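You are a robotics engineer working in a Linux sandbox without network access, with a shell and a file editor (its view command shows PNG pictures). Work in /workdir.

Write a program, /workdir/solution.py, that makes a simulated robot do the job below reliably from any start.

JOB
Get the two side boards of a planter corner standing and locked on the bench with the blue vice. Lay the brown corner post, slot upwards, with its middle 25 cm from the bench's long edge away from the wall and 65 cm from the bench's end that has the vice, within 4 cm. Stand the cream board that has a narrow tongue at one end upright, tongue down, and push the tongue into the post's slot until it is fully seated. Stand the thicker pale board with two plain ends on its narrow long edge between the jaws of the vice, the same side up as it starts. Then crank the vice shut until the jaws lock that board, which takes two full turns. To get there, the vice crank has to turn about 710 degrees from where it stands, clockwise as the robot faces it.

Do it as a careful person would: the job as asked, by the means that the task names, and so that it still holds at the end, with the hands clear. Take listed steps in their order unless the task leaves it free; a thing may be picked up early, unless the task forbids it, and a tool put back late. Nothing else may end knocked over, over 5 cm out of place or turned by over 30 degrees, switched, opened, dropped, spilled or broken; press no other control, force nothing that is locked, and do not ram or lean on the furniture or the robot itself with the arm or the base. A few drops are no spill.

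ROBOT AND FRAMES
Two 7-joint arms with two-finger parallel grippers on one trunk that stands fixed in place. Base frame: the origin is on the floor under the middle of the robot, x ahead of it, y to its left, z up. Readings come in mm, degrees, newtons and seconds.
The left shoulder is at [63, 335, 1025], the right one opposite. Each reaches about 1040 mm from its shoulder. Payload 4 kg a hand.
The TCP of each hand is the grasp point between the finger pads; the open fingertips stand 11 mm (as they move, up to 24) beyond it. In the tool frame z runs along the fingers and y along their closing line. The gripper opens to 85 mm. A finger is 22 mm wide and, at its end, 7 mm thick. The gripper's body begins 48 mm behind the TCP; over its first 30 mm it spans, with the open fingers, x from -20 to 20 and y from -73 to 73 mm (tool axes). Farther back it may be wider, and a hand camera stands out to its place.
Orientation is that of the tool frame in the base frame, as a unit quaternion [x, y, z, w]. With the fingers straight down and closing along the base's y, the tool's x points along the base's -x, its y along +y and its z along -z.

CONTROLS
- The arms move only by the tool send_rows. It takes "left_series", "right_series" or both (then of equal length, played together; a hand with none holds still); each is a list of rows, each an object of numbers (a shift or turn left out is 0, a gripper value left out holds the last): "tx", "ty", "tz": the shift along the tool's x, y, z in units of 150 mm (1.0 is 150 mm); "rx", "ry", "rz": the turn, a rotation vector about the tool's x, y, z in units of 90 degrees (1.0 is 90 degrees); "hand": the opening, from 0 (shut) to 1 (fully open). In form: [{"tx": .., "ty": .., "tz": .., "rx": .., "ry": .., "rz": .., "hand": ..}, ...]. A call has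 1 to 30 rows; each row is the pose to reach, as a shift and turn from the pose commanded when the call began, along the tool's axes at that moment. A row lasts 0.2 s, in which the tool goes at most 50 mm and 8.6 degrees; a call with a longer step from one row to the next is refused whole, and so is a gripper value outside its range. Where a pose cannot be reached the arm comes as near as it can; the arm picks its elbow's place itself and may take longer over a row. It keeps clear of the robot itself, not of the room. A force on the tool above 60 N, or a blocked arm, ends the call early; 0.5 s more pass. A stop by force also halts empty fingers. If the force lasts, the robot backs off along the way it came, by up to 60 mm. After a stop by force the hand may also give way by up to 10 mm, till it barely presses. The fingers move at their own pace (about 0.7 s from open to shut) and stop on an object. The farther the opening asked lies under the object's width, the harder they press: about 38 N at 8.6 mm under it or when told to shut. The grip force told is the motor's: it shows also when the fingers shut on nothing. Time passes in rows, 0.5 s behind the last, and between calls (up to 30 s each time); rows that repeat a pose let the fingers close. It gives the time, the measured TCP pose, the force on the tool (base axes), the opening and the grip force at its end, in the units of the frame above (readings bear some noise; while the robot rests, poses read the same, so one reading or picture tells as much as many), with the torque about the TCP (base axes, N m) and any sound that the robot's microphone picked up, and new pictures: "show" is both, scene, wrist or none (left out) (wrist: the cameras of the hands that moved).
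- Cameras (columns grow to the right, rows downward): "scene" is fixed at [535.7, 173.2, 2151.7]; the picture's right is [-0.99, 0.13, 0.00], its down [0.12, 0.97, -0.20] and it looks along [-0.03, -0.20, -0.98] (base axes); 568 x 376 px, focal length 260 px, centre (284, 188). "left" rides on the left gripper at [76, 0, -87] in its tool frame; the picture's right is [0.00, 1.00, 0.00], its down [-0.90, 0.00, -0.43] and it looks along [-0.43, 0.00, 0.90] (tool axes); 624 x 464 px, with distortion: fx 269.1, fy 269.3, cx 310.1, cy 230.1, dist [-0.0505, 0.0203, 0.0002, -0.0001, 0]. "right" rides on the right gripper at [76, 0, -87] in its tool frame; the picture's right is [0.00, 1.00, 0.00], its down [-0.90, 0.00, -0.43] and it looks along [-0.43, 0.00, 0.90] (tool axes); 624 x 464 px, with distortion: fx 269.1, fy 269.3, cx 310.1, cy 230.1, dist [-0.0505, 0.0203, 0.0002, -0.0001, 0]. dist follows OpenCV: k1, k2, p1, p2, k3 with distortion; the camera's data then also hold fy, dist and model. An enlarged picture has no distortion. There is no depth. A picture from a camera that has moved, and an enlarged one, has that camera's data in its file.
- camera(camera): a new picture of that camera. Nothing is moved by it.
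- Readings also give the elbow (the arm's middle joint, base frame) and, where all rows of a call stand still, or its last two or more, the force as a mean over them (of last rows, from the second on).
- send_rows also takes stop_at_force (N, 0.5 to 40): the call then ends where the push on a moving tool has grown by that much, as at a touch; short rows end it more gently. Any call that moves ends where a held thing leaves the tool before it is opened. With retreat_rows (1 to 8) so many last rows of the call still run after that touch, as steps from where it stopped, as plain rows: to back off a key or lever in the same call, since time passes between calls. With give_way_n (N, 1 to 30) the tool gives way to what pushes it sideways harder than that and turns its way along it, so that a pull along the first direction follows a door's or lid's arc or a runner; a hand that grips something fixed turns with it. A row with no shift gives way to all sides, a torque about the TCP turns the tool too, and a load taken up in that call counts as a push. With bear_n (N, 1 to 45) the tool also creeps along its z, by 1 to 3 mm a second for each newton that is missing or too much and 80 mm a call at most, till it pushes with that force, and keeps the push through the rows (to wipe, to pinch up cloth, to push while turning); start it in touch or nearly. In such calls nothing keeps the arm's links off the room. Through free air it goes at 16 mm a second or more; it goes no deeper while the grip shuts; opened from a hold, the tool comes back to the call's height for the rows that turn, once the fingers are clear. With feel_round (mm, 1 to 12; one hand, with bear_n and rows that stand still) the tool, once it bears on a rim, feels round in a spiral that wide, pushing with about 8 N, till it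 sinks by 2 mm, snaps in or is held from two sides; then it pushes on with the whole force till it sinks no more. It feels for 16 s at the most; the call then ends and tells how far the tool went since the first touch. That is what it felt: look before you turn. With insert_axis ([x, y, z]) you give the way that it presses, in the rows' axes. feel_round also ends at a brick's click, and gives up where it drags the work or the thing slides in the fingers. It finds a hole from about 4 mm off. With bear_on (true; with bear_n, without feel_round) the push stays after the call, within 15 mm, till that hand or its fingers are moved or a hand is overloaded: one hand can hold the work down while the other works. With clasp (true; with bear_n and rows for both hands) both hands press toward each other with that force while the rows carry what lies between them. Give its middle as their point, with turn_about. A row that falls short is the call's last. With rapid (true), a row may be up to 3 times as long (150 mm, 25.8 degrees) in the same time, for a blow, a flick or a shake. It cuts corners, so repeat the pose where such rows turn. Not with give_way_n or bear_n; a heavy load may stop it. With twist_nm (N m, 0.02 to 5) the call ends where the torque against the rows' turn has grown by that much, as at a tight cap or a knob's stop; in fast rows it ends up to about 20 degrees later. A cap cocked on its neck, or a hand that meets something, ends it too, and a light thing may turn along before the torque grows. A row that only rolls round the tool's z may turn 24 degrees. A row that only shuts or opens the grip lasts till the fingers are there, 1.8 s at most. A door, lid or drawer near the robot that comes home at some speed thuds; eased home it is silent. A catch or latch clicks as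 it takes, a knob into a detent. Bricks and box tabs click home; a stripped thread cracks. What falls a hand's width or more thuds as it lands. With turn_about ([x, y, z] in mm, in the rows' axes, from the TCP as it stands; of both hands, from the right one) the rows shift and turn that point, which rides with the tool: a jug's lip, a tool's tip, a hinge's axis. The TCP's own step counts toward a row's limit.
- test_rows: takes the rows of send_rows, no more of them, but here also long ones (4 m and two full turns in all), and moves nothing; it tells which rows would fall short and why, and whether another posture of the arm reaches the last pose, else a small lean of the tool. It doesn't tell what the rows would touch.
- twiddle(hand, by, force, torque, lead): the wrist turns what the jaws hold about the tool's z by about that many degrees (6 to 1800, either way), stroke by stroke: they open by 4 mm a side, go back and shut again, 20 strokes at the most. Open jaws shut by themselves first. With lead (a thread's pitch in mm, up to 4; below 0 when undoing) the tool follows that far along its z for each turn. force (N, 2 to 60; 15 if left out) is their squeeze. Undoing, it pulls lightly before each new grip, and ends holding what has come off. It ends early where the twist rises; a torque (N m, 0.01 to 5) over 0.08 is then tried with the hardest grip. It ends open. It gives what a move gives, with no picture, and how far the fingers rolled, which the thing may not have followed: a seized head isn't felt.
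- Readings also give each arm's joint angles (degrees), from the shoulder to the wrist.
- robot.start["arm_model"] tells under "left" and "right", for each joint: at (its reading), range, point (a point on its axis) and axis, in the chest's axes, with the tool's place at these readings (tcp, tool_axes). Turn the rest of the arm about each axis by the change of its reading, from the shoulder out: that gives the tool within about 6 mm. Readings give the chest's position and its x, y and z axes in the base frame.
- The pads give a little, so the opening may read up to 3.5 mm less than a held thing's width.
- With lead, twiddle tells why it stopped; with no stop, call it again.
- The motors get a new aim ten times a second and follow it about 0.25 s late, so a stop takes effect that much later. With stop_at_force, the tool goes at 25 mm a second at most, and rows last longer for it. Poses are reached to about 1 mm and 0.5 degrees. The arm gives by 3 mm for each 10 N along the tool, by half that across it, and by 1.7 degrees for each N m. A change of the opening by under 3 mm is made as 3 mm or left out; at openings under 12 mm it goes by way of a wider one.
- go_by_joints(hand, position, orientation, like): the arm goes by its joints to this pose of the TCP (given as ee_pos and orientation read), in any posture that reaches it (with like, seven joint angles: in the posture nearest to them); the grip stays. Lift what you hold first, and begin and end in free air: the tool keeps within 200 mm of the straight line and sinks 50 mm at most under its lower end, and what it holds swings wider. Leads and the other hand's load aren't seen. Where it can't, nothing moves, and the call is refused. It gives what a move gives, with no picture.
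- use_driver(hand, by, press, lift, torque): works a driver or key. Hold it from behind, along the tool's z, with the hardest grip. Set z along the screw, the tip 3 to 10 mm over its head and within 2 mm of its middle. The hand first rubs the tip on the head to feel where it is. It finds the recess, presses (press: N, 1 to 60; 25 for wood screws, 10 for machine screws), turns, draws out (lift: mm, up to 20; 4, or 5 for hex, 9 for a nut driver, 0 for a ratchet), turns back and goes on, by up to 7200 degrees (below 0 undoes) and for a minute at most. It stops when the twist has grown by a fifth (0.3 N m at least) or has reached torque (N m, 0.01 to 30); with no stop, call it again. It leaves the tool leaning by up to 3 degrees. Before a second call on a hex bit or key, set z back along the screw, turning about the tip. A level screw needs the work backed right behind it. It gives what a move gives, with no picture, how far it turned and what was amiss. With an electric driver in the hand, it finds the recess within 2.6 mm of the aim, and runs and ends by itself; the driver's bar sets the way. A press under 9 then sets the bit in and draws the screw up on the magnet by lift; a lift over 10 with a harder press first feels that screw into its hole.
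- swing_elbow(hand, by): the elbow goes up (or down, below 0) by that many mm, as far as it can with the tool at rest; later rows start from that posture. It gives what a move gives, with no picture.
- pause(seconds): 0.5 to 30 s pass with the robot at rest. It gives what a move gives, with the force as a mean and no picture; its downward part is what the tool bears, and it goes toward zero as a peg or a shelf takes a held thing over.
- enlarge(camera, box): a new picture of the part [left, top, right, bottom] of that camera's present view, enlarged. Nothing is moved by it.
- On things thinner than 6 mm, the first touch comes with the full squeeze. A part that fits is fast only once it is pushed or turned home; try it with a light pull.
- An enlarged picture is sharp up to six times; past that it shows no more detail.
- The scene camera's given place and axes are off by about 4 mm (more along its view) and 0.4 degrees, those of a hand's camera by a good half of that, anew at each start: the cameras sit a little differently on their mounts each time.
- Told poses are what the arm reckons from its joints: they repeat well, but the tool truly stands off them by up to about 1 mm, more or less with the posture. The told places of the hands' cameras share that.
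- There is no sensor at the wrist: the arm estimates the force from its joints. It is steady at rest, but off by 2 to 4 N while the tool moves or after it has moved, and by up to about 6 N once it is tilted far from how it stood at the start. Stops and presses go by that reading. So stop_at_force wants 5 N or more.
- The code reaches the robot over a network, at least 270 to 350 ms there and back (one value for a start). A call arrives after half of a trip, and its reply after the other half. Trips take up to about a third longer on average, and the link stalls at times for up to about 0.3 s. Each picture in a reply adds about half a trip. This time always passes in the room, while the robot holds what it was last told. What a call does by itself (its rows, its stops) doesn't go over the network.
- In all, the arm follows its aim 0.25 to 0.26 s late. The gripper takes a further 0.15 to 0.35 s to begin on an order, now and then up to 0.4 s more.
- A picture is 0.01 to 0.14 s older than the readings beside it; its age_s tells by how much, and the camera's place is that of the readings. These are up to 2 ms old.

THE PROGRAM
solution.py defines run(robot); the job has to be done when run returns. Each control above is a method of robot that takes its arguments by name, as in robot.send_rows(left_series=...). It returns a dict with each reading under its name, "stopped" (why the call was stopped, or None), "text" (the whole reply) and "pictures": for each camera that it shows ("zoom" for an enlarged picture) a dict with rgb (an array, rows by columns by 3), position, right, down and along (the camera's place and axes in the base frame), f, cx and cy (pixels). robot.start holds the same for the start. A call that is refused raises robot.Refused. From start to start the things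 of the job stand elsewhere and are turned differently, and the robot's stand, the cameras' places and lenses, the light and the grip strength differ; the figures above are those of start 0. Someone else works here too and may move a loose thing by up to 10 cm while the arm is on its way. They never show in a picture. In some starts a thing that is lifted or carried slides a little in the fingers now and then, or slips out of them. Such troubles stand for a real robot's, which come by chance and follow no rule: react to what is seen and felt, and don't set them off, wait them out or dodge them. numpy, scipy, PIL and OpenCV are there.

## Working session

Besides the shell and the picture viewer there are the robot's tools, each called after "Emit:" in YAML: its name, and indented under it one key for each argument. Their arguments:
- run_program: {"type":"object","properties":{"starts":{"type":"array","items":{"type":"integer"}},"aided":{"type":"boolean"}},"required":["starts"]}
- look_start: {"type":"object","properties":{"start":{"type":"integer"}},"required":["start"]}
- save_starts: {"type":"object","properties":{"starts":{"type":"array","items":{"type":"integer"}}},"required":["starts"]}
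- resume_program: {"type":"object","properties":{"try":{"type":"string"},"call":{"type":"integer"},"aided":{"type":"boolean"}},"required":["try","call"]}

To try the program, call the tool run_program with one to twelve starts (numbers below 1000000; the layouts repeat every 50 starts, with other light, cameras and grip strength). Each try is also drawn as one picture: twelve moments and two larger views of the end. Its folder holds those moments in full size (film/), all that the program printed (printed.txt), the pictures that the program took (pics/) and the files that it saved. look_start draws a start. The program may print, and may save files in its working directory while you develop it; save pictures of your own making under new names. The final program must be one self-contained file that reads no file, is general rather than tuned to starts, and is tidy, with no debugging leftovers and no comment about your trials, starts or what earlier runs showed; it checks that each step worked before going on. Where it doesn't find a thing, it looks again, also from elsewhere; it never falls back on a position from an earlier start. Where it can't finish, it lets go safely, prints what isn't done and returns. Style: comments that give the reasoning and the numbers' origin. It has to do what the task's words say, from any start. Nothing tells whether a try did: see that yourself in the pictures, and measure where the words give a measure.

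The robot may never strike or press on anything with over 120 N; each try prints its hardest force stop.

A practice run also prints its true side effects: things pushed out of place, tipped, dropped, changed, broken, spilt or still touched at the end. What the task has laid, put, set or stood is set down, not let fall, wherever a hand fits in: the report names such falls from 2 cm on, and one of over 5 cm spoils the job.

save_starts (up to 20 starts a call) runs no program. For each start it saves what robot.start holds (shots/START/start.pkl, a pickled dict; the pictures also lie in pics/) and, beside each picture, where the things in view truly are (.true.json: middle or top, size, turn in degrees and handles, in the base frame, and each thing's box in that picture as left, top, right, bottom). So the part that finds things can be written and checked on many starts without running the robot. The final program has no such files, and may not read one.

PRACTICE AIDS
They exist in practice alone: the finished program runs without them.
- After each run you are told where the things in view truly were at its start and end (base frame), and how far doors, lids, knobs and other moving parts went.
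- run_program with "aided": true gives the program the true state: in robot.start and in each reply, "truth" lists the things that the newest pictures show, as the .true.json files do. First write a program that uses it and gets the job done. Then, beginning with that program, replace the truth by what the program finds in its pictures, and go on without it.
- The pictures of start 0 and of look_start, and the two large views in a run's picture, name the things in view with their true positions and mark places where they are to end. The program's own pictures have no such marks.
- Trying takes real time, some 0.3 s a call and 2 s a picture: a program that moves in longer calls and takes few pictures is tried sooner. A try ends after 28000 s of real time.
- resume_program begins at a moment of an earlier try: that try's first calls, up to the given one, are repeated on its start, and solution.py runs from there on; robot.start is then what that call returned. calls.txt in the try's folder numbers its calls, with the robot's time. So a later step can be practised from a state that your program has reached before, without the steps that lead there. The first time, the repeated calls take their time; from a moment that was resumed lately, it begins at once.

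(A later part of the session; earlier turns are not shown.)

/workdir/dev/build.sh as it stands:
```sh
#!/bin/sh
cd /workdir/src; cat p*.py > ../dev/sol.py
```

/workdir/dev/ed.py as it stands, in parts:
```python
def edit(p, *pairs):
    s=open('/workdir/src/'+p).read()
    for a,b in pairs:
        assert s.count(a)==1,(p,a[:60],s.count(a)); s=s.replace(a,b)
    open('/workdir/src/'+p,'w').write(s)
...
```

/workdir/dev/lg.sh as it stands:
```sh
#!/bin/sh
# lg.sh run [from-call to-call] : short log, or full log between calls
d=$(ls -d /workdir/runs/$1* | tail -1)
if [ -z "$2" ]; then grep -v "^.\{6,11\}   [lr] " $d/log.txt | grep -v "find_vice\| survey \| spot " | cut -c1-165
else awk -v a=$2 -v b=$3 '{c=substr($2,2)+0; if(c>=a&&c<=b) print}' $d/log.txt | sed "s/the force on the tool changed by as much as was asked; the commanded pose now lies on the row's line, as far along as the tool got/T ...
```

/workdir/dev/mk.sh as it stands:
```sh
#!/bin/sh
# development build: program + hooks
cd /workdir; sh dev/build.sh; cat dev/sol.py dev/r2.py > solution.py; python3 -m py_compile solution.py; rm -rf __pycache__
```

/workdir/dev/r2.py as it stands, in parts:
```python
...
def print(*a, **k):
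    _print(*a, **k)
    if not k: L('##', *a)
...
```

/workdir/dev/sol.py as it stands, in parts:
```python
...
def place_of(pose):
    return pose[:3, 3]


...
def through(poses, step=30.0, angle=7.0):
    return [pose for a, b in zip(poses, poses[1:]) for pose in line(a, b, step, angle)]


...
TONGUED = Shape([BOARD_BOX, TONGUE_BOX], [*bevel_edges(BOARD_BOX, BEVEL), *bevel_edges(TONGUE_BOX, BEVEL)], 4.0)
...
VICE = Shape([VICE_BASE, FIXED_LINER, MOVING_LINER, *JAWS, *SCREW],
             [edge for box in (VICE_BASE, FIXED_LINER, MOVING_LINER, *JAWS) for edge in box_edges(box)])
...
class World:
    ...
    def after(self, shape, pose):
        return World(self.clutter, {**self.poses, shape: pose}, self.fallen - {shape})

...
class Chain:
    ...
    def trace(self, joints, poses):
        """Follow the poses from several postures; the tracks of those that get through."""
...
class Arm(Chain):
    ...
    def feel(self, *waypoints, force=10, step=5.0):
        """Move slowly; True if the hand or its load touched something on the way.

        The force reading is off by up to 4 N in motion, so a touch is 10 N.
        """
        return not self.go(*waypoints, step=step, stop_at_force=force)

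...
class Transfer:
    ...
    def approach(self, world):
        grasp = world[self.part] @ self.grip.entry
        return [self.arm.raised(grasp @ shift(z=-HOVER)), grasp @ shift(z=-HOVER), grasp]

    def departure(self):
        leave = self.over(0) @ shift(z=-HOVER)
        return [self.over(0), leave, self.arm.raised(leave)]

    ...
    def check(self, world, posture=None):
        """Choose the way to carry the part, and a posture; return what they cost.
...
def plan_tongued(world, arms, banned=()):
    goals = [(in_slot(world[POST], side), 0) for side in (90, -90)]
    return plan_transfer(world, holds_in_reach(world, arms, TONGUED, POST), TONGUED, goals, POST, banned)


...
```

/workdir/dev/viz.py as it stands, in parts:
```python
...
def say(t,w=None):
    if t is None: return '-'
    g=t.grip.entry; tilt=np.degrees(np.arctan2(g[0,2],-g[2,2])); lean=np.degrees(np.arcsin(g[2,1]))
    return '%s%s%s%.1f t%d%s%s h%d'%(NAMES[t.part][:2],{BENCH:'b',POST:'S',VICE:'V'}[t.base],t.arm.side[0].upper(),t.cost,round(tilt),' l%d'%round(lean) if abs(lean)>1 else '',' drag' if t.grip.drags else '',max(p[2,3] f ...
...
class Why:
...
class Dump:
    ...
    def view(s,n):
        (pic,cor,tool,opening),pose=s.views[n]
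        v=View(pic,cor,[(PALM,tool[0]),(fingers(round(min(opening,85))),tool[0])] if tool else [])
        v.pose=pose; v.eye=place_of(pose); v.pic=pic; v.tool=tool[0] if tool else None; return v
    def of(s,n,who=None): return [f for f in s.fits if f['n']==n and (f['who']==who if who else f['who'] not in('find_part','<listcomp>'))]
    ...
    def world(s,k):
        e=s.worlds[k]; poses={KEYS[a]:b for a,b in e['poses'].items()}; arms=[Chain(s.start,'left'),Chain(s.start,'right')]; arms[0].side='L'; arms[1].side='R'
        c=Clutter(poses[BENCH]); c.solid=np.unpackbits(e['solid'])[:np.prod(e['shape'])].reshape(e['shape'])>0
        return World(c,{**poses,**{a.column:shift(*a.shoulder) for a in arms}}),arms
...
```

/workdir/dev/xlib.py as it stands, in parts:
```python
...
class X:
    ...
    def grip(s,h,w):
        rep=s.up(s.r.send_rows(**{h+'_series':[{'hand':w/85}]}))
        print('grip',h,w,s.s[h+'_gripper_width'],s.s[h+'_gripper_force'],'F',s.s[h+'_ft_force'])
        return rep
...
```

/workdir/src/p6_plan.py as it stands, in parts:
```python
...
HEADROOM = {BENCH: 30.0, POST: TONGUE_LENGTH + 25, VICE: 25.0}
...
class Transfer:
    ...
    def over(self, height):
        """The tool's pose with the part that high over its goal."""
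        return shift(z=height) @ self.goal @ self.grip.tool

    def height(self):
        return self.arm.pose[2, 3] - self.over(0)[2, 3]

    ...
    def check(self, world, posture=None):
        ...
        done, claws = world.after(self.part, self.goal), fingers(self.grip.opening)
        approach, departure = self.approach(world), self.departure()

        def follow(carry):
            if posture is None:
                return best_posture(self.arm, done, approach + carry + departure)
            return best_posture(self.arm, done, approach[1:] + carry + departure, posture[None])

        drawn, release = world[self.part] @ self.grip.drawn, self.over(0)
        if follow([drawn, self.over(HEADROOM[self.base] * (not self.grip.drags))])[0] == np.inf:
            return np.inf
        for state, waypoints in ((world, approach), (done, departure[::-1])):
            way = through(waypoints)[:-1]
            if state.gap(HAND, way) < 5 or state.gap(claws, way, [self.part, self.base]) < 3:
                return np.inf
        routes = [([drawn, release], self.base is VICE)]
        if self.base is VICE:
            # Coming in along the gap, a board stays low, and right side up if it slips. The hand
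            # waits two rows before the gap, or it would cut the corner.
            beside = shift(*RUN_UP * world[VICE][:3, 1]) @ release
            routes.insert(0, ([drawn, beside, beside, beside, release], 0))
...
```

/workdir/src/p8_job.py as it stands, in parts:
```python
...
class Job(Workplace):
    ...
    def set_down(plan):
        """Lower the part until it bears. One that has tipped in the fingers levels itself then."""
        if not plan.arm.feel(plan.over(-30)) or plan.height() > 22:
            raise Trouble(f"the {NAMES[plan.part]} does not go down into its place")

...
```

View /workdir/runs/022_start12/film.png

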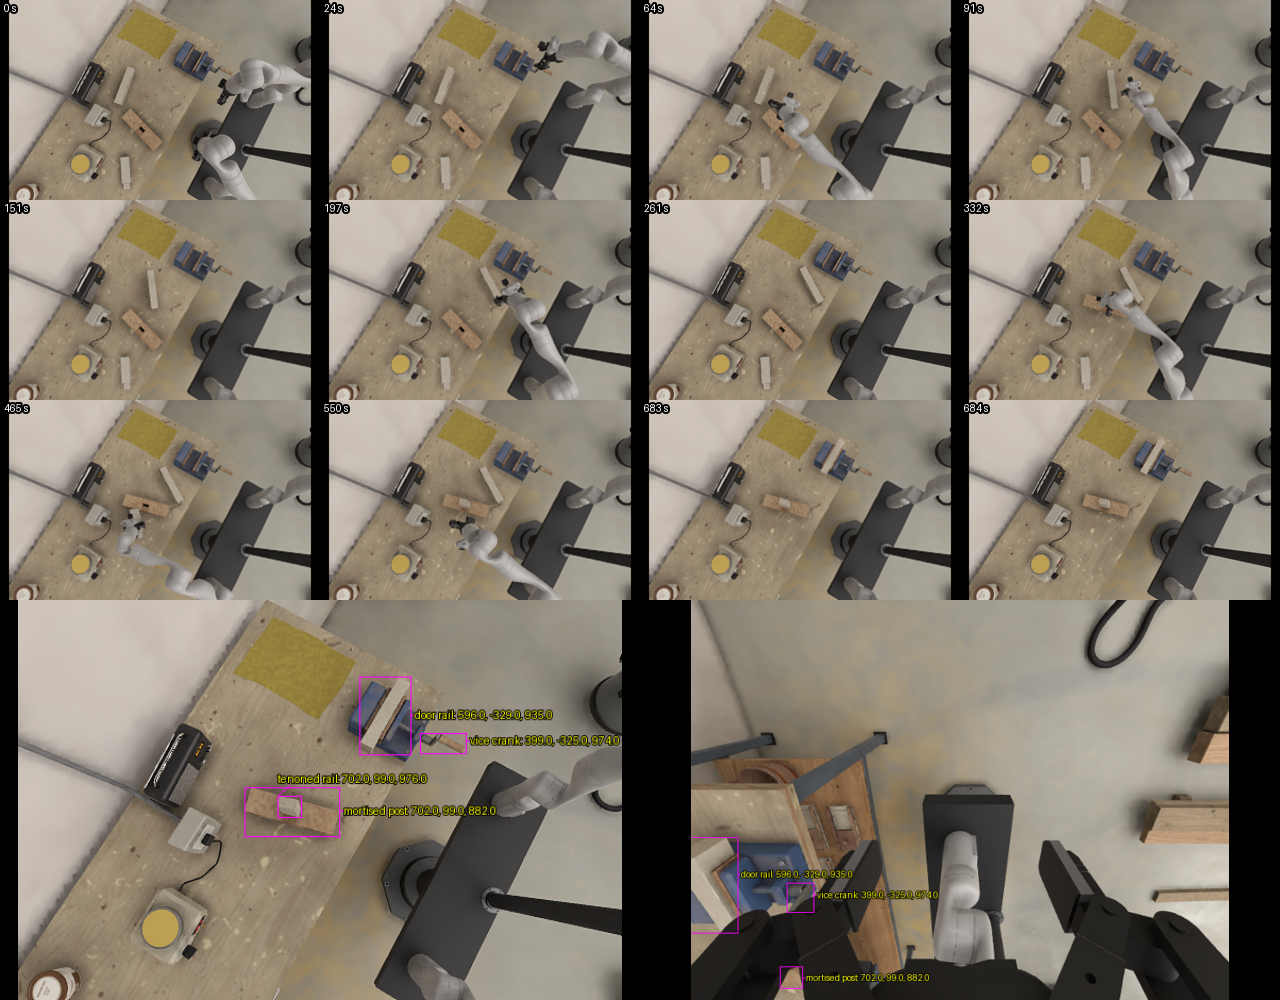

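```bash
cd /workdir/dev; sh lg.sh 022_start12 73 84; echo; sh lg.sh 022_start12 24 30; echo; sh lg.sh 022_start12 122 128; echo; sh lg.sh 022_start10 103 110; sh lg.sh 022_start10 126 133
```

```text
  233 c73 fit 17 track post sup 0.88 ends 0.48 by [-0.1 -0.   0. ] [0. 0. 0.] err [ 0.2 -0.3  0.5] yaw -0.2 tilt 0/0.0
  237 c74   l 14 feel  [646.6 245.5 896.3] F [-0.5  0.1 -0.5] w 85.3 0.0  
  239 c75   l 1  {'hand': 0.0} [646.5 245.5 897.1] F [-2.3 -1.3  0.6] w 79.9 21.7 HELD mor [-5  1 14] z882 t0 
  240 c76   l 2   [644.4 245.2 927.3] F [0.4 0.6 0. ] w 79.9 21.9 HELD mor [-12   0  44] z882 t0 
  243 c77   l 8   [700.9 100.7 927. ] F [-0.5  2.7  5.3] w 79.9 21.8 HELD mor [-12   1  43] z882 t0 
  244 c78   l 13 feel  [701.2 100.5 925.3] F [-0.6  1.5 -0.1] w 79.9 22.5 HELD mor [-13   1  40] z883 t0 stopped in row 3 (left hand): TOUCH
  247 c79   l 8   [644.7 243.8 926. ] F [-0.1  0.6 -7.1] w 79.9 21.4 HELD mor [-13   1  41] z883 t1 
  248 c80   l 16 feel  [645.8 243.9 926. ] F [-1.2  0.8 -4.5] w 79.9 21.5 HELD mor [-12   1  41] z883 t0 stopped in row 3 (left hand): TOUCH
  248 c80 ## Trying again: the post does not go down into its place.
  250 c81   l 1  {'hand': 1.0} [645.  243.4 926.1] F [ 0.1 -0.4 -0.6] w 85.3 0.0  
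  251 c82   l 5   [627.8 248.5 988.9] F [ 0.5 -0.9 -0.3] w 85.3 0.1  
  254 c83   l 8   [ 629.4  249.  1219. ] F [-0.8  0.7 -0.1] w 85.3 0.1  
  255 c84   l 1  {'hand': 1.0} [ 629.4  248.7 1219.4] F [-0.1 -1.4 -0.3] w 85.3 0.1  

   78 c24 fit 7 track plain sup 0.92 ends 0.90 by [0.4 0.3 0. ] [0. 0. 0.] err [-0.6 -0.5  0. ] yaw 0.4 tilt 0/0.0
   82 c25   l 14 feel  [889.1  57.1 904.3] F [1.1 0.6 0. ] w 85.3 0.0  
   84 c26   l 1  {'hand': 0.0} [889.2  57.1 911.4] F [-2.   0.8  4.6] w 60.1 21.7 HELD doo [-6  7 24] z887 t5 
   87 c27   l 8   [849.3  49.2 922.6] F [ 0.5 -0.4 -5.4] w 44.8 21.7 HELD doo [-9  0 33] z895 t34 
   88 c28   l 3   [849.3  50.5 955.9] F [-0.9 -0.4 -4.6] w 44.8 21.9 HELD doo [-9  1 33] z928 t34 
   91 c29   l 13   [623.  -56.5 956.8] F [ 0.2  0.5 -1.1] w 7.6 1.8 HELD doo [  2 -89  91] z885 t0 stopped in row 11 (left hand): the held thing left the tool; the commanded pose is now the measured o
   91 c29 ## Trying again: the left hand was stopped (stopped in row 11 (left hand): the held thing left the tool; the commanded pose is now the measured one).
   93 c30   l 5   [ 599.1  -41.3 1015.3] F [ 1.6  0.1 -2.3] w 0.0 18.1 HELD doo [  2 -89 156] z885 t0 

  375 c122   l 1  {'hand': 0.0} [604.  521.4 885.1] F [-2.2  1.7  0.5] w 56.0 22.1 HELD ten [ 2  0 23] z865 t0 
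  375 c123 fit 28 take tongued sup 0.82 ends 0.65 by [-0.8 -0.2  0. ] [ 0.  0. -0.] err [-0.9  0.7  0. ] yaw -0.4 tilt 0/0.0
  377 c124   l 3   [603.3 520.4 924.3] F [-1.   2.1 -2.5] w 56.0 22.1 HELD ten [ 2  0 23] z904 t1 
  381 c125   l 19   [671.  235.7 998.1] F [ 1.  -0.1 -1.2] w 2.8 1.8 HELD ten [51 17 90] z896 t22 stopped in row 13 (left hand): the held thing left the tool; the commanded pose is now the measured on
  381 c125 ## Trying again: the left hand was stopped (stopped in row 13 (left hand): the held thing left the tool; the commanded pose is now the measured one).
  382 c126   l 5   [ 656.4  274.4 1049. ] F [ 0.8 -1.3 -2.7] w 0.0 17.8 HELD ten [ 51  15 156] z896 t22 
  385 c127   l 6   [ 638.   276.7 1219.7] F [ 0.4  0.  -1.6] w 0.0 17.5 HELD ten [ -3 -92 319] z896 t22 
  387 c128   l 1  {'hand': 1.0} [ 637.3  276.  1220.4] F [-0.5  0.2 -0.7] w 85.3 0.1  

  342 c103 spot 23 post sup 0.91 ends 0.78 err [-2.2  1.   0.5] yaw 0.2 tilt 0/0.0
  342 c103 spot 23 tongued sup 0.90 ends 0.86 err [-3.6 -0.7  0. ] yaw 0.4 tilt 0/0.0
  342 c103 spot 23 plain sup 0.97 ends 0.91 err [-2.8  1.3  0. ] yaw 0.7 tilt 0/0.0
  342 c103 PLAN toSL1.8 t35 x-15 h102 2s
  359 c106   l 30 feel  [ 515.5  518.3 1071.8] F [-1.6 -0.7 -0.3] w 85.1 0.1  
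  364 c107   l 21 feel  [515.2 518.2 969. ] F [ 1.5 -0.1  0.3] w 85.1 0.0  
  364 c108 fit 24 track tongued sup 0.81 ends 0.90 by [0.3 0.1 0. ] [0.  0.  0.1] err [ 1.1 -0.8  0. ] yaw -0.3 tilt 0/0.0
  364 c108 ## Trying again: the left arm can't make that way with the tongued board.
  367 c109   l 5   [ 478.1  521.6 1022. ] F [ 1.  -0.1 -0.7] w 85.1 0.1  
  370 c110   l 7   [ 478.1  521.7 1219.5] F [-0.5  1.2 -0.2] w 85.1 0.1  
  400 c126 spot 27 tongued sup 0.97 ends 0.93 err [-0.  -0.6  0. ] yaw -0.4 tilt 0/0.0
  400 c126 spot 28 tongued sup 0.77 ends 0.66 err [-0.7 -0.2  0. ] yaw -0.7 tilt 0/0.0
  400 c126 fit 27 track tongued sup 0.97 ends 0.93 by [-0.5 -0.   0. ] [0. 0. 0.] err [ 0.1 -0.6  0. ] yaw -0.4 tilt 0/0.0
  400 c126 spot 25 plain sup 0.95 ends 0.83 err [-2.8  1.3  0. ] yaw 0.8 tilt 0/0.0
  400 c126 PLAN toSL2.0 t45 x-16 h104 1s
  431 c129   l 30 feel  [ 498.4  519.2 1069.9] F [-0.5 -0.4  1.1] w 85.1 0.0  
  436 c130   l 23 feel  [499.3 519.7 955.8] F [ 1.2 -1.2 -0.3] w 85.1 0.2  
  436 c131 fit 30 track tongued sup 0.80 ends 0.83 by [ 1.4 -0.3 -0. ] [0.  0.  0.1] err [ 1.4 -1.   0. ] yaw -0.3 tilt 0/0.0
  436 c131 ## Trying again: the left arm can't make that way with the tongued board.
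  438 c132   l 1   [499.5 516.9 956.2] F [ 0.8 -0.6 -1.4] w 85.1 0.2  
  440 c133   l 5   [ 453.1  521.1 1001.9] F [ 1.   0.6 -1.9] w 85.1 0.0  
```

```bash
cd /workdir/dev; sh lg.sh 022_start12 100 108; echo; sh lg.sh 022_start12 53 60; sh lg.sh 022_start12 168 182;  sh lg.sh 022_start12 194 202; cat slides.py; cat viz.py
```

```text
  314 c100 fit 23 track post sup 0.96 ends 0.95 by [0.1 0.4 0. ] [-0.  0. -0.] err [-0.6 -0.   0.5] yaw 0.1 tilt 0/0.0
  319 c101   l 15 feel  [645.5 244.4 896.2] F [-0.2 -1.5  0. ] w 85.3 0.1  
  320 c102   l 1  {'hand': 0.0} [645.2 243.7 896.6] F [-0.5 -0.1 -0.8] w 79.9 22.3 HELD mor [-4  1 14] z882 t0 
  322 c103   l 2   [643.5 244.  925.7] F [ 1.2  0.7 -7.3] w 79.9 21.6 HELD mor [-4  0 14] z911 t0 
  325 c104   l 8   [702.5  99.3 927.9] F [-0.7  0.8 -6.8] w 79.9 22.0 HELD mor [-4  0 13] z914 t0 
  327 c105   l 13 feel  [702.5 100.  896.7] F [-1.7 -0.3 -4.8] w 79.9 21.4 HELD mor [-4  1 13] z883 t0 stopped in row 9 (left hand): TOUCH
  330 c106   l 1  {'hand': 1.0} [702.3  99.9 895.8] F [ 1.1 -1.   0. ] w 85.3 0.0  
  332 c107   l 8   [ 674.6   92.2 1001.6] F [ 0.3  0.6 -0.4] w 85.3 0.0  
  333 c108   l 1  {'hand': 1.0} [ 674.7   92.4 1001.8] F [ 0.3  0.6 -0.1] w 85.3 0.0  

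  175 c53 fit 13 track plain sup 0.78 ends 0.85 by [-0.2  0.1 -0. ] [-0.  0.  0.] err [-0.3 -0.7  0. ] yaw -0.1 tilt 0/0.0
  179 c54   l 14 feel  [717.1 -13.  910.1] F [ 0.2 -0.7  0. ] w 63.1 0.1  
  181 c55   l 1  {'hand': 0.0} [717.6 -12.9 910.4] F [ 0.6 -0.9  0.9] w 45.2 21.8 HELD doo [-9  1 24] z885 t0 
  183 c56   l 3   [715.8 -13.  940.9] F [ 0.6 -0.3 -5.7] w 45.2 21.3 HELD doo [-9  1 25] z915 t0 
  185 c57   l 7   [ 624.9 -104.4  939.6] F [-0.2 -2.1 -4.3] w 45.2 22.1 HELD doo [-9  1 24] z914 t0 
  188 c58   l 12 feel  [ 625.2 -104.6  910.5] F [-0.6 -0.6 -2.5] w 44.8 21.6 HELD doo [-9  0 24] z885 t0 stopped in row 9 (left hand): TOUCH
  189 c59   l 1  {'hand': 0.7411764705882353} [ 624.9 -103.8  910.7] F [ 0.4 -1.1 -0.8] w 63.6 0.1  
  192 c60   l 8   [ 578.8  -74.9 1006.1] F [-0.2 -0.2 -1.1] w 63.6 0.0  
  523 c168   l 1  {'hand': 0.0} [637.9 308.5 879.4] F [-1.   2.2  0.3] w 56.0 21.8 HELD ten [ 3  0 20] z865 t0 
  523 c169 fit 40 take tongued sup 0.85 ends 0.85 by [-0.5 -0.2  0. ] [ 0.  0. -0.] err [-0.4 -0.3  0. ] yaw -0.2 tilt 0/0.0
  525 c170   l 3   [638.3 309.2 919. ] F [ 0.4  1.  -2.2] w 56.0 21.7 HELD ten [ 3  1 21] z904 t1 
  529 c171   l 18   [ 697.9  110.6 1057.2] F [ 1.3 -1.  -2. ] w 56.0 21.7 HELD ten [ 3  0 21] z1043 t90 
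  529 c172 fit 41 see_held tongued sup 0.84 ends 0.83 by [-0.1  0.  -1.5] [ 0.  -1.1 -0. ] err [-0.3 -1.1  0.4] yaw 80.3 tilt 90/88.8
  531 c173   l 2   [ 698.1  114.6 1051.7] F [ 1.3 -1.6 -3.1] w 56.0 21.4 HELD ten [ 3  0 20] z1038 t91 
  533 c174   l 3 feel  [ 698.9  113.5 1037.3] F [-0.5 -1.3 -4.6] w 56.0 21.9 HELD ten [ 3  0 21] z1023 t91 
  533 c175 fit 42 see_held tongued sup 0.84 ends 0.82 by [-0.1 -0.   0. ] [ 0.  -0.5  0. ] err [ 0.6 -1.5  0.4] yaw 10.5 tilt 91/89.3
  533 c175 fit 42 see_slot slot sup 0.98 ends 0.96 by [ 0.8 -0.8  0. ] [0.  0.  0.2] err [-0.4  0.   0.5] yaw 0.1 tilt 0/0.0
  534 c176   l 1 feel  [ 697.3  115.1 1035.7] F [ 2.5 -1.5 -2.2] w 56.0 21.1 HELD ten [ 3  0 21] z1022 t92 
  534 c177 fit 43 see_held tongued sup 0.83 ends 0.83 by [ 0.2  0.  -0.1] [0. 0. 0.] err [ 0.4 -1.8  0.3] yaw -1.7 tilt 92/90.0
  534 c177 fit 43 see_slot slot sup 0.97 ends 0.94 by [-0.2 -0.   0. ] [0. 0. 0.] err [-0.2  0.1  0.5] yaw 0.1 tilt 0/0.0
  540 c178   l 25 {'stop_at_force': 10.55}  [698.1 113.9 989.9] F [ 1.2 -3.8 -0.7] w 56.0 22.1 HELD ten [ 3  0 20] z976 t90 stopped in row 20 (left hand): TOUCH
  542 c179   l 9 {'stop_at_force': 11.05}  [698.4 113.9 989.9] F [ 0.5 -4.3 -2. ] w 56.0 21.6 HELD ten [ 3  0 20] z976 t90 stopped in row 5 (left hand): TOUCH
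  543 c180   l 1  {'hand': 0.8705882352941177} [698.5 115.5 989.6] F [ 1.5 -3.  -1.7] w 74.3 0.1  
  546 c181   l 8   [ 674.   203.9 1051.1] F [ 1.6 -1.7 -2. ] w 74.3 0.1  
  547 c182   l 1  {'hand': 1.0} [ 674.1  203.6 1050.6] F [ 1.4 -1.3 -2.1] w 85.3 0.1  
  581 c194 fit 47 track plain sup 0.70 ends 0.74 by [-0.   0.3  0. ] [ 0.   0.  -0.1] err [-0.1  0.2  0. ] yaw 0.4 tilt 0/0.0
  586 c195   r 14 feel  [ 628.9 -107.7  923.7] F [ 0.5  0.8 -0.2] w 63.1 0.0  
  588 c196   r 1  {'hand': 0.0} [ 628.9 -107.6  924.1] F [ 0.6  0.8 -0.5] w 45.2 21.9 HELD doo [ 0  1 39] z885 t0 
  589 c197   r 2   [ 628.8 -106.5  954.2] F [ 1.1  0.8 -4.5] w 45.2 21.5 HELD doo [ 1  0 39] z915 t0 
  594 c198   r 22   [ 584.5 -329.8  997.4] F [-0.8  0.9 -4.3] w 45.2 22.0 HELD doo [ 1 -1 39] z958 t0 
  596 c199   r 11 feel  [ 584.8 -330.5  976. ] F [-1.5  1.2 -2.4] w 45.2 21.8 HELD doo [ 0  0 39] z937 t0 stopped in row 7 (right hand): TOUCH
  598 c200   r 1  {'hand': np.float64(0.6)} [ 585.4 -330.5  976. ] F [ 0.4  1.3 -1. ] w 51.2 0.1  
  600 c201   r 8   [ 584.9 -330.5 1085.7] F [-0.7  0.6 -1.8] w 51.7 0.1  
  602 c202   r 1  {'hand': 1.0} [ 584.8 -330.4 1085.7] F [-0.9  0.5 -1.5] w 85.3 0.1  
import re,sys,glob,numpy as np
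for d in sorted(sum((glob.glob('/workdir/runs/'+a+'*') for a in sys.argv[1:]),[])):
    last=None; out=[]; carries=0
    for l in open(d+'/log.txt'):
        if not re.match(r'.{6,11}   [lr] ',l): continue
        m=re.search(r'HELD (\w+) \[([^\]]*)\] z(\d+)',l); c=l.split()[1]
        if 'held thing left' in l: out.append(c+':OUT'+(m.group(1)[0] if m else '')); last=None; continue
        if "'hand': 0.0" in l: carries+=1; last=None
        if not m: last=None; continue
        v=np.array(m.group(2).split(),float)
        if np.linalg.norm(v)>150: last=None; continue
        if last is not None and np.linalg.norm(v-last)>3.5 and 'TOUCH' not in l: out.append('%s:%s%d'%(c,m.group(1)[0],np.linalg.norm(v-last)))
        last=v
    print(d.split('/')[-1],carries,*out)
from sol import *
import pickle,time
from lay import truth
np.set_printoptions(suppress=True,precision=1,linewidth=200)
def start(s): return pickle.load(open(f'/workdir/shots/{s}/start.pkl','rb'))
def true_vice(T): return shift(*T['vice crank']['pivot'][:2],850)@turn(z=heading(T['vice crank']['axis']))@shift(146)
TN={POST:'mortised post',TONGUED:'tenoned rail',PLAIN:'door rail'}
def true_pose(T,sh): t=T[TN[sh]]; return shift(*t['centre'][:2],850+sh.size[2]/2)@turn(z=t['yaw'])
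def overlay(pic,view,items,size=400,pad=15):
    P=np.vstack([view.project(apply(p,sh.marks)) for sh,p,_ in items]).clip(0,view.extent); lo=P.min(0)-pad; hi=P.max(0)+pad; k=size/(hi-lo).max(); c=(lo+hi)/2
    M=np.array([[k,0,size/2-k*c[0]],[0,k,size/2-k*c[1]]]); im=cv2.warpAffine(pic['rgb'],M,(size,size),flags=cv2.INTER_CUBIC)
    for sh,p,col in items:
        pts=apply(p,sh.marks); ok=~sh.hides(p,view.eye,pts,-.4)&view.sees(pts)
        for q in view.project(pts[ok])@M[:,:2].T+M[:,2]: cv2.circle(im,tuple(np.int32(q*16)),12,col,-1,cv2.LINE_AA,4)
    return im
def tile(ims,cols,out='/workdir/view/a.png'):
    ims=list(ims)
    while len(ims)%cols: ims.append(0*ims[0])
    cv2.imwrite(out,np.vstack([np.hstack(ims[i:i+cols]) for i in range(0,len(ims),cols)])[:,:,::-1])
def tool_of(d,c):
    tool=shift(*d[c+'_ee_pos']); tool[:3,:3]=Rotation.from_quat(d[c+'_orientation']).as_matrix(); return tool
def true_bench(T): return true_vice(T)@shift(-131,-220)
KEYS={'bench':BENCH,'vice':VICE,'sweep':CRANK_SWEEP,'post':POST,'plain':PLAIN,'tongued':TONGUED}
def load_survey(path):
    d=pickle.load(open(path+'/survey.pkl','rb')); poses={KEYS[k]:v for k,v in d['poses'].items()}; views=[]
    for e in d['views']:
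        v=View.__new__(View); v.__dict__.update(e); v.colour=np.float32(v.colour); v.blinds=[(s,p) for p in e['blinds'] for s in (PALM,fingers(85))]; views.append(v)
    w=World(Clutter(poses[BENCH]),poses)
    return w,views
def draw_world(w,k=3,extra=()):
    c=w.clutter; h=(c.solid*np.arange(1,c.solid.shape[2]+1)).max(2)
    im=cv2.applyColorMap(np.uint8(h*9),cv2.COLORMAP_JET)[:,:,::-1].copy(); im[h==0]=255
    im=cv2.resize(im,None,fx=k,fy=k,interpolation=cv2.INTER_NEAREST)
    for sh,p in [*w.around(),*extra]:
        for q in c.grid.indices(apply(p,sh.skin)).T: cv2.circle(im,(int((q[1]+.5)*k),int((q[0]+.5)*k)),0,(0,0,0) if (sh,) and not any(p is e[1] for e in extra) else (255,0,255),1)
    q=c.grid.indices(apply(w[BENCH],[(250,650,0)])).T[0]; cv2.circle(im,(int(q[1]*k),int(q[0]*k)),4,(0,160,0),1)
    return im[::-1,::-1].copy()
def rgb_of(v):
    l,r,y=np.moveaxis(v.colour,2,0); g=l-(r-y)/3; return np.uint8(np.clip(np.exp(np.dstack([g+r,g,g-y]))-8,0,255))
def hand_view(d,c):
    p=d['pictures'][c]; v=View(p); tool=tool_of(d,c)
    f=fit_edges(v,FINGERTIPS,tool,(7,7,7,0,0,0),pivot=tool)
    return View(p,shift(*(place_of(tool)-place_of(f.pose))@v.pose[:3,:3]),[(PALM,tool),(fingers(85),tool)]),(invert(tool)@f.pose)[:3,3]
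_CL=None
def true_world(s):
    global _CL
    d=start(s); T=truth(s); arms=[Chain(d,'left'),Chain(d,'right')]; arms[0].side='L'; arms[1].side='R'; B=true_bench(T); V=true_vice(T)
    c=Clutter(B); x,y=c.grid.x,c.grid.y; c.solid=np.zeros((*x.shape,39),bool)
    for box,h in [((400,560,790,935),26),((270,520,1050,1270),20),((575,750,410,750),26),((330,690,55,315),1),((751,999,-200,2000),26)]: c.solid[within(x,y,box),:h]=True
    return World(c,{BENCH:B,VICE:V,CRANK_SWEEP:V,**{a.column:shift(*a.shoulder) for a in arms},**{sh:true_pose(T,sh) for sh in NAMES}}),arms
def say(t,w=None):
    if t is None: return '-'
    g=t.grip.entry; tilt=np.degrees(np.arctan2(g[0,2],-g[2,2])); lean=np.degrees(np.arcsin(g[2,1]))
    return '%s%s%s%.1f t%d%s%s h%d'%(NAMES[t.part][:2],{BENCH:'b',POST:'S',VICE:'V'}[t.base],t.arm.side[0].upper(),t.cost,round(tilt),' l%d'%round(lean) if abs(lean)>1 else '',' drag' if t.grip.drags else '',max(p[2,3] for p in t.carry)-t.carry[0][2,3])+(' END' if abs(t.goal[2,0])>.5 and t.base is BENCH else '')
import sys,collections
class Why:
    "count the lines at which planner functions return inf"
    def __enter__(s):
        s.c=collections.Counter()
        def prof(f,ev,arg):
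            if ev=='return' and f.f_code.co_filename.endswith('sol.py') and f.f_code.co_name in('check','best_posture','trace','room_cost'):
                n=f.f_code.co_name
                if n=='trace':
                    if not len(arg):
                        L=f.f_locals; k=arg.shape[1]/len(L['poses']); m=L.get('moved'); j=tuple(sorted(set(L['self'].room(m).argmin(1)[L['self'].room(m).min(1)<=3]+1))) if m is not None and len(m) else 'ik'
                        s.c['trace%.1f:%s'%(k,''.join(map(str,j)))]+=1
                    return
                v=arg[0] if isinstance(arg,tuple) else arg
                s.c[n+(':%d'%(f.f_back.f_lineno if n=='room_cost' else f.f_lineno) if v==np.inf else ' ok')]+=1
        sys.setprofile(prof); return s
    def __exit__(s,*a): sys.setprofile(None); print(dict(s.c.most_common(12)))
KEYS.update(slot=SLOT,tips=FINGERTIPS,palm=PALM)
import glob as _g
class Dump:
        if not path.startswith('/'): path=sorted(_g.glob('/workdir/runs/'+path+'*'))[-1]
        s.path=path; s.__dict__.update(pickle.load(open(path+'/dump.pkl','rb')))
    def view(s,n):
        (pic,cor,tool,opening),pose=s.views[n]
        v=View(pic,cor,[(PALM,tool[0]),(fingers(round(min(opening,85))),tool[0])] if tool else [])
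        v.pose=pose; v.eye=place_of(pose); v.pic=pic; v.tool=tool[0] if tool else None; return v
    def of(s,n,who=None): return [f for f in s.fits if f['n']==n and (f['who']==who if who else f['who'] not in('find_part','<listcomp>'))]
    def draw(s,n,items=None,k=1):
        v=s.view(n); im=cv2.resize(v.pic['rgb'],None,fx=k,fy=k,interpolation=cv2.INTER_CUBIC)
        if items is None: items=[(KEYS[f['shape']],f['out'],c) for f,c in zip(s.of(n)[::-1],[(255,0,0),(0,0,255),(0,200,0),(255,0,255)]) if f['out'] is not None]
        for sh,p,col in items:
            pts=apply(p,sh.marks); ok=~sh.hides(p,v.eye,pts,-.4)&v.sees(pts)
            for q in (v.project(pts[ok])+.5)*k-.5: cv2.circle(im,tuple(np.int32(q*16)),14,col,-1,cv2.LINE_AA,4)
        cv2.putText(im,str(n),(4,14),0,.5,(255,0,255),1)
        return im
    def world(s,k):
        e=s.worlds[k]; poses={KEYS[a]:b for a,b in e['poses'].items()}; arms=[Chain(s.start,'left'),Chain(s.start,'right')]; arms[0].side='L'; arms[1].side='R'
        c=Clutter(poses[BENCH]); c.solid=np.unpackbits(e['solid'])[:np.prod(e['shape'])].reshape(e['shape'])>0
        return World(c,{**poses,**{a.column:shift(*a.shoulder) for a in arms}}),arms
def pad(im,h=464,w=624):
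    k=min(h/im.shape[0],w/im.shape[1]); im=cv2.resize(im,None,fx=k,fy=k,interpolation=cv2.INTER_AREA) if abs(k-1)>1e-3 else im
    o=np.zeros((h,w,3),np.uint8); o[:im.shape[0],:im.shape[1]]=im[:h,:w]; return o
```

```bash
cd /workdir/runs/022_start10; ls; sed -n 104,109p calls.txt | cut -c1-420; cat /tmp/reg.txt
```

```text
calls.txt
dump.pkl
film
film.png
log.txt
pics
printed.txt
solution.py
104 346.9 s go_by_joints
105 352.2 s go_by_joints
106 359.1 s send_rows
107 364.2 s send_rows
108 364.7 s camera
109 367.1 s send_rows
```

```bash
cd /workdir/dev; cat > t24.py <<'E'
from viz import *
D=Dump('022_start10'); w,arms=D.world(4)
p=plan_tongued(w,arms); print(say(p),p.posture)
tool=D.view(24).tool
arm=p.arm
ap=p.approach(w)
print(place_of(ap[0]),place_of(ap[1]),place_of(tool))
tr=arm.trace(p.posture[None],through(ap[:2],50,15)); j=tr[0,-1]; print(j)
w2=w.after(TONGUED,D.of(24,'track')[0]['out'])
with Why(): print(p.check(w2,j))
with Why(): print(p.check(w,j))
print(arm.low,arm.high)
done=w.after(p.part,p.goal)
p.check(w)
tr=arm.trace(p.posture[None],through(ap+p.carry+p.departure(),50,15))
print(tr[0,::3])
E
python3 t24.py; ls ../runs/022_start10/pics | head -3; cat ../runs/022_start10/pics/*24*json | head -30
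```

```text
toSL1.8 t35 h102 [-5.7  7.  20.5 72.7 -3.8 75.8 29.9]
[ 515.3  518.1 1220. ] [515.3 518.1 968.7] [515.3 517.4 969. ]
[-24.7  14.9  14.1 117.1 -54.6  32.6  85. ]
inf
{'trace0.2:': 1, 'best_posture:1043': 1, 'check:1155': 1}
inf
{'trace0.2:': 1, 'best_posture:1043': 1, 'check:1155': 1}
[-175. -126. -175.    2. -175. -117. -175.] [175. 126. 175. 145. 175. 117. 175.]
[[ -6.9   5.5  20.5  82.5  -7.   66.5  32.5]
 [-13.9   7.7  20.2 106.  -27.1  42.5  54. ]
 [-25.4  19.9  11.  116.9 -61.6  28.6  91. ]
 [-23.7  25.7   8.8 112.4 -64.2  25.7  90.4]
 [-10.9  22.4  19.9  95.8 -34.9  48.2  63.9]
 [ -3.5  28.7  19.9  76.9 -21.6  68.7  59. ]
 [  4.1  36.9  18.6  58.6 -11.7  85.8  60.2]
 [ 12.3  45.8  18.3  39.1  -1.9 101.5  65.8]
 [ 21.9  52.6  20.3  27.9   8.3 108.6  75.5]
 [ 32.5  55.7  23.4  28.   18.7 104.8  84.3]
 [ 43.3  56.3  26.7  36.7  28.7  92.5  88. ]
 [ 47.7  56.8  27.7  46.2  32.3  83.1  83.9]
 [ 51.7  58.5  27.5  40.2  31.5  90.5  83.4]
 [ 47.   35.   18.9  50.2  18.7  84.1  87.6]]
000_left.json
000_left.png
000_right.jsoncat: '../runs/022_start10/pics/*24*json': No such file or directory
```

```bash
cd /workdir/dev; cat > /tmp/e.py <<'E'
import sys; sys.path.insert(0,'/workdir/dev')
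from ed import *
edit('p6_plan.py',
("""        drawn, release = world[self.part] @ self.grip.drawn, self.over(0)
        if follow([drawn, self.over(HEADROOM[self.base] * (not self.grip.drags))])[0] == np.inf:
            return np.inf
""","""        drawn, release = world[self.part] @ self.grip.drawn, self.over(0)
        straight = [drawn, self.over(0 if self.grip.drags else HEADROOM[self.base])]
        if posture is None and follow(straight)[0] == np.inf:
            return np.inf       # a quick test that weeds out most options
"""))
edit('p8_job.py',
('''        """Lower the part until it bears. One that has tipped in the fingers levels itself then."""
        if not plan.arm.feel(plan.over(-30)) or plan.height() > 22:
''','''        """Lower the part until it bears. One that has slid or tipped in the fingers bears early."""
        if not plan.arm.feel(plan.over(-30)) or (plan.base is VICE and plan.height() > 22):
'''))
E
cat ed.py; python3 /tmp/e.py; sleep 240; cat /tmp/reg.txt
```

```text
def edit(p, *pairs):
    s=open('/workdir/src/'+p).read()
    for a,b in pairs:
        assert s.count(a)==1,(p,a[:60],s.count(a)); s=s.replace(a,b)
    open('/workdir/src/'+p,'w').write(s)
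def between(p,a,b):
    s=open('/workdir/src/'+p).read(); i=s.index(a); return s[i:s.index(b,i) if b else None]
```

```bash
cd /workdir/dev; sleep 120; cat /tmp/reg.txt; cat /tmp/a.txt /tmp/b.txt | sort -n | cut -c1-170
```

```text
 0  | pobL4.5 t-15 h0 | tobL1.0 t0 h0 | toSL0.9 t35 h139 | plVR1.4 t-30 h60 6s
 1  | plbL2.9 t-30 drag h0 | pobL1.4 t0 h0 | toSL1.2 t35 h136 | plVL1.4 t0 h30 18s
 2  | plbR8.4 t30 l35 h62 | pobL2.4 t15 h0 | toSL1.5 t35 h97 | plVR0.5 t0 h45 9s
 3  | plbL4.1 t-45 h60 | pobL4.9 t30 h0 | tobL4.1 t0 h30 | toSR1.8 t25 h131 | plVR2.0 t30 h60 23s
 4  | pobL6.0 t15 h0 | plbL4.6 t-45 h30 | toSL1.0 t35 h140 | plVR0.9 t0 h45 20s
 5  | pobR5.2 t-30 h30 | tobL1.2 t0 h0 | toSL1.3 t35 h139 | plVR3.9 t-45 h0 14s
 6  | plbR7.1 t30 l35 h2 | pobR1.3 t-15 h0 | toSL0.9 t35 h137 | plVR1.5 t15 h60 11s
 7  | plbR1.9 t45 h0 | pobL1.3 t-15 h0 | toSL0.7 t35 h139 | plVR1.7 t30 h60 14s
 8  | pobL4.5 t0 h0 | tobL1.6 t0 h0 | toSL0.7 t35 h138 | plVR1.2 t15 h45 5s
 9  | plbL1.1 t0 h0 | pobL1.0 t0 h0 | toSL0.7 t35 h110 | plVL0.8 t0 h50 7s
10  | plbR5.1 t-45 h0 | pobL1.2 t15 h0 | toSL0.7 t35 h136 | plVR1.6 t-45 h60 76s
11  | plbR1.5 t30 h0 | pobL1.6 t15 h0 | toSL1.0 t35 h138 | plVR1.3 t15 h60 10s
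12  | plbL6.8 t27 l-25 h0 | pobL1.5 t-15 h0 | toSL1.2 t25 h131 | plVR0.7 t0 h45 9s
13  | pobL1.1 t0 h0 | toSL1.1 t35 h139 | plVL1.6 t15 h85 4s
14  | plbL2.6 t-45 h0 | pobR4.1 t0 h0 | tobL3.1 t0 h0 | toSL1.1 t35 h105 | plVR0.8 t0 h45 72s
15  | plbR2.6 t-45 h0 | pobL5.1 t15 h0 | tobL1.7 t0 h0 | toSL1.0 t35 h140 | plVR1.6 t-30 h60 32s
16  | plbR6.7 t-45 drag h0 | plbL2.1 t-15 h0 | pobL3.7 t0 drag h0 | toSL1.0 t25 h130 | plVR1.3 t30 h60 18s
17  | plbR7.3 t-30 l35 h2 | tobL0.7 t0 h0 | pobL1.5 t15 h0 | toSL1.1 t35 h139 | plVR1.5 t-30 h60 14s
18  | pobL4.3 t0 h0 | tobL1.1 t0 h0 | toSL1.0 t35 h135 | plVL2.7 t0 h80 17s
19  | pobL4.7 t15 h0 | tobL5.7 t0 h60 | tobL2.7 t15 h60 | toSR1.2 t25 h132 | plVR2.7 t45 h85 19s
20  | pobL4.7 t0 h0 | tobL1.9 t0 h0 | toSL1.1 t35 h142 | plVL1.7 t0 h60 30s
21  | plbL5.7 t0 l-25 h0 | pobL2.0 t0 h0 | toSL1.8 t25 h130 | plVL0.8 t0 h30 7s
22  | pobL4.6 t15 h0 | tobL1.6 t0 h0 | pobL1.5 t30 h0 | toSL0.7 t35 h139 | plVR2.4 t-30 h60 31s
23  | plbL8.9 t-30 l-35 drag h0 | pobL4.3 t-15 h0 | tobL3.3 t0 h0 | toSL1.0 t35 h125 | plVL3.4 t-45 h120 37s
24  | plbL2.1 t0 drag h0 | pobL4.3 t0 h0 | tobL2.8 t15 h60 | toSL1.8 t55 h145 | plVL1.5 t0 h60 57s
25  | plbL1.0 t0 h0 | pobL2.0 t0 h0 | toSL1.8 t25 h133 | plVL0.8 t0 h45 7s
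26  | pobL1.3 t0 h0 | toSL1.0 t35 h115 | plVL0.9 t0 h45 6s
27  | plbR1.1 t30 h0 | pobL2.4 t-15 h0 | toSL1.1 t35 h97 | plVR1.1 t15 h45 6s
28  | plbL8.6 t0 l-35 h0 | pobL3.9 t-30 h60 | toSL1.7 t25 h129 | plVR0.7 t0 h60 11s
29  | plbL8.7 t27 l-25 h0 | pobL1.7 t15 h0 | toSL0.9 t35 h137 | plVR0.7 t0 h30 23s
30  | plbL2.6 t15 drag h0 | pobL4.2 t0 h0 | tobL1.6 t0 h0 | toSL1.5 t25 h129 | plVL1.4 t0 h60 19s
31  | tobL1.5 t0 h0 | pobL6.4 t-15 h0 | plbL7.3 t-30 l-35 h2 | toSL1.9 t35 h142 | plVR1.4 t-15 h60 62s
32  | plbL2.1 t30 h20 | pobL5.1 t-15 h60 | tobL1.1 t0 h0 | toSL1.3 t25 h135 | plVR1.2 t15 h60 10s
33  | plbL2.1 t30 h0 | pobL1.5 t-30 h0 | toSL0.8 t35 h136 | plVR1.7 t-45 h60 8s
34  | pobL1.3 t-15 h0 | toSL0.9 t35 h142 | plVR3.8 t45 h0 7s
35  | pobL4.6 t0 h0 | toSL3.2 t25 h135 | plVR4.0 t45 h110 8s
37  | plbR5.5 t45 drag h0 | pobL5.0 t30 h0 | tobL6.2 t-30 drag h0 | tobL1.1 t0 h0 | toSL1.3 t35 h141 | plVR1.9 t45 h60 65s
39  | pobL4.6 t0 h0 | tobL0.8 t0 h0 | toSL3.0 t45 h142 | plVL2.8 t-15 h90 29s
```

```bash
cd /workdir/dev; sleep 45; tail -n 3 /tmp/a.txt; ps aux | grep t10 | head -3
```

```text
30  | plbL2.6 t15 drag h0 | pobL4.2 t0 h0 | tobL1.6 t0 h0 | toSL1.5 t25 h129 | plVL1.4 t0 h60 19s
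32  | plbL2.1 t30 h20 | pobL5.1 t-15 h60 | tobL1.1 t0 h0 | toSL1.3 t25 h135 | plVR1.2 t15 h60 10s
34  | pobL1.3 t-15 h0 | toSL0.9 t35 h142 | plVR3.8 t45 h0 7s
agent     6134  0.0  0.1   5260  4252 ?        S    04:15   0:00 sh par.sh t10.py range(40)
agent     6347  0.0  0.0   4320  2636 ?        S    04:23   0:00 grep t10
```

```bash
cd /workdir; sh dev/mk.sh; tail -n 2 /tmp/a.txt
```

```text
32  | plbL2.1 t30 h20 | pobL5.1 t-15 h60 | tobL1.1 t0 h0 | toSL1.3 t25 h135 | plVR1.2 t15 h60 10s
34  | pobL1.3 t-15 h0 | toSL0.9 t35 h142 | plVR3.8 t45 h0 7s
```

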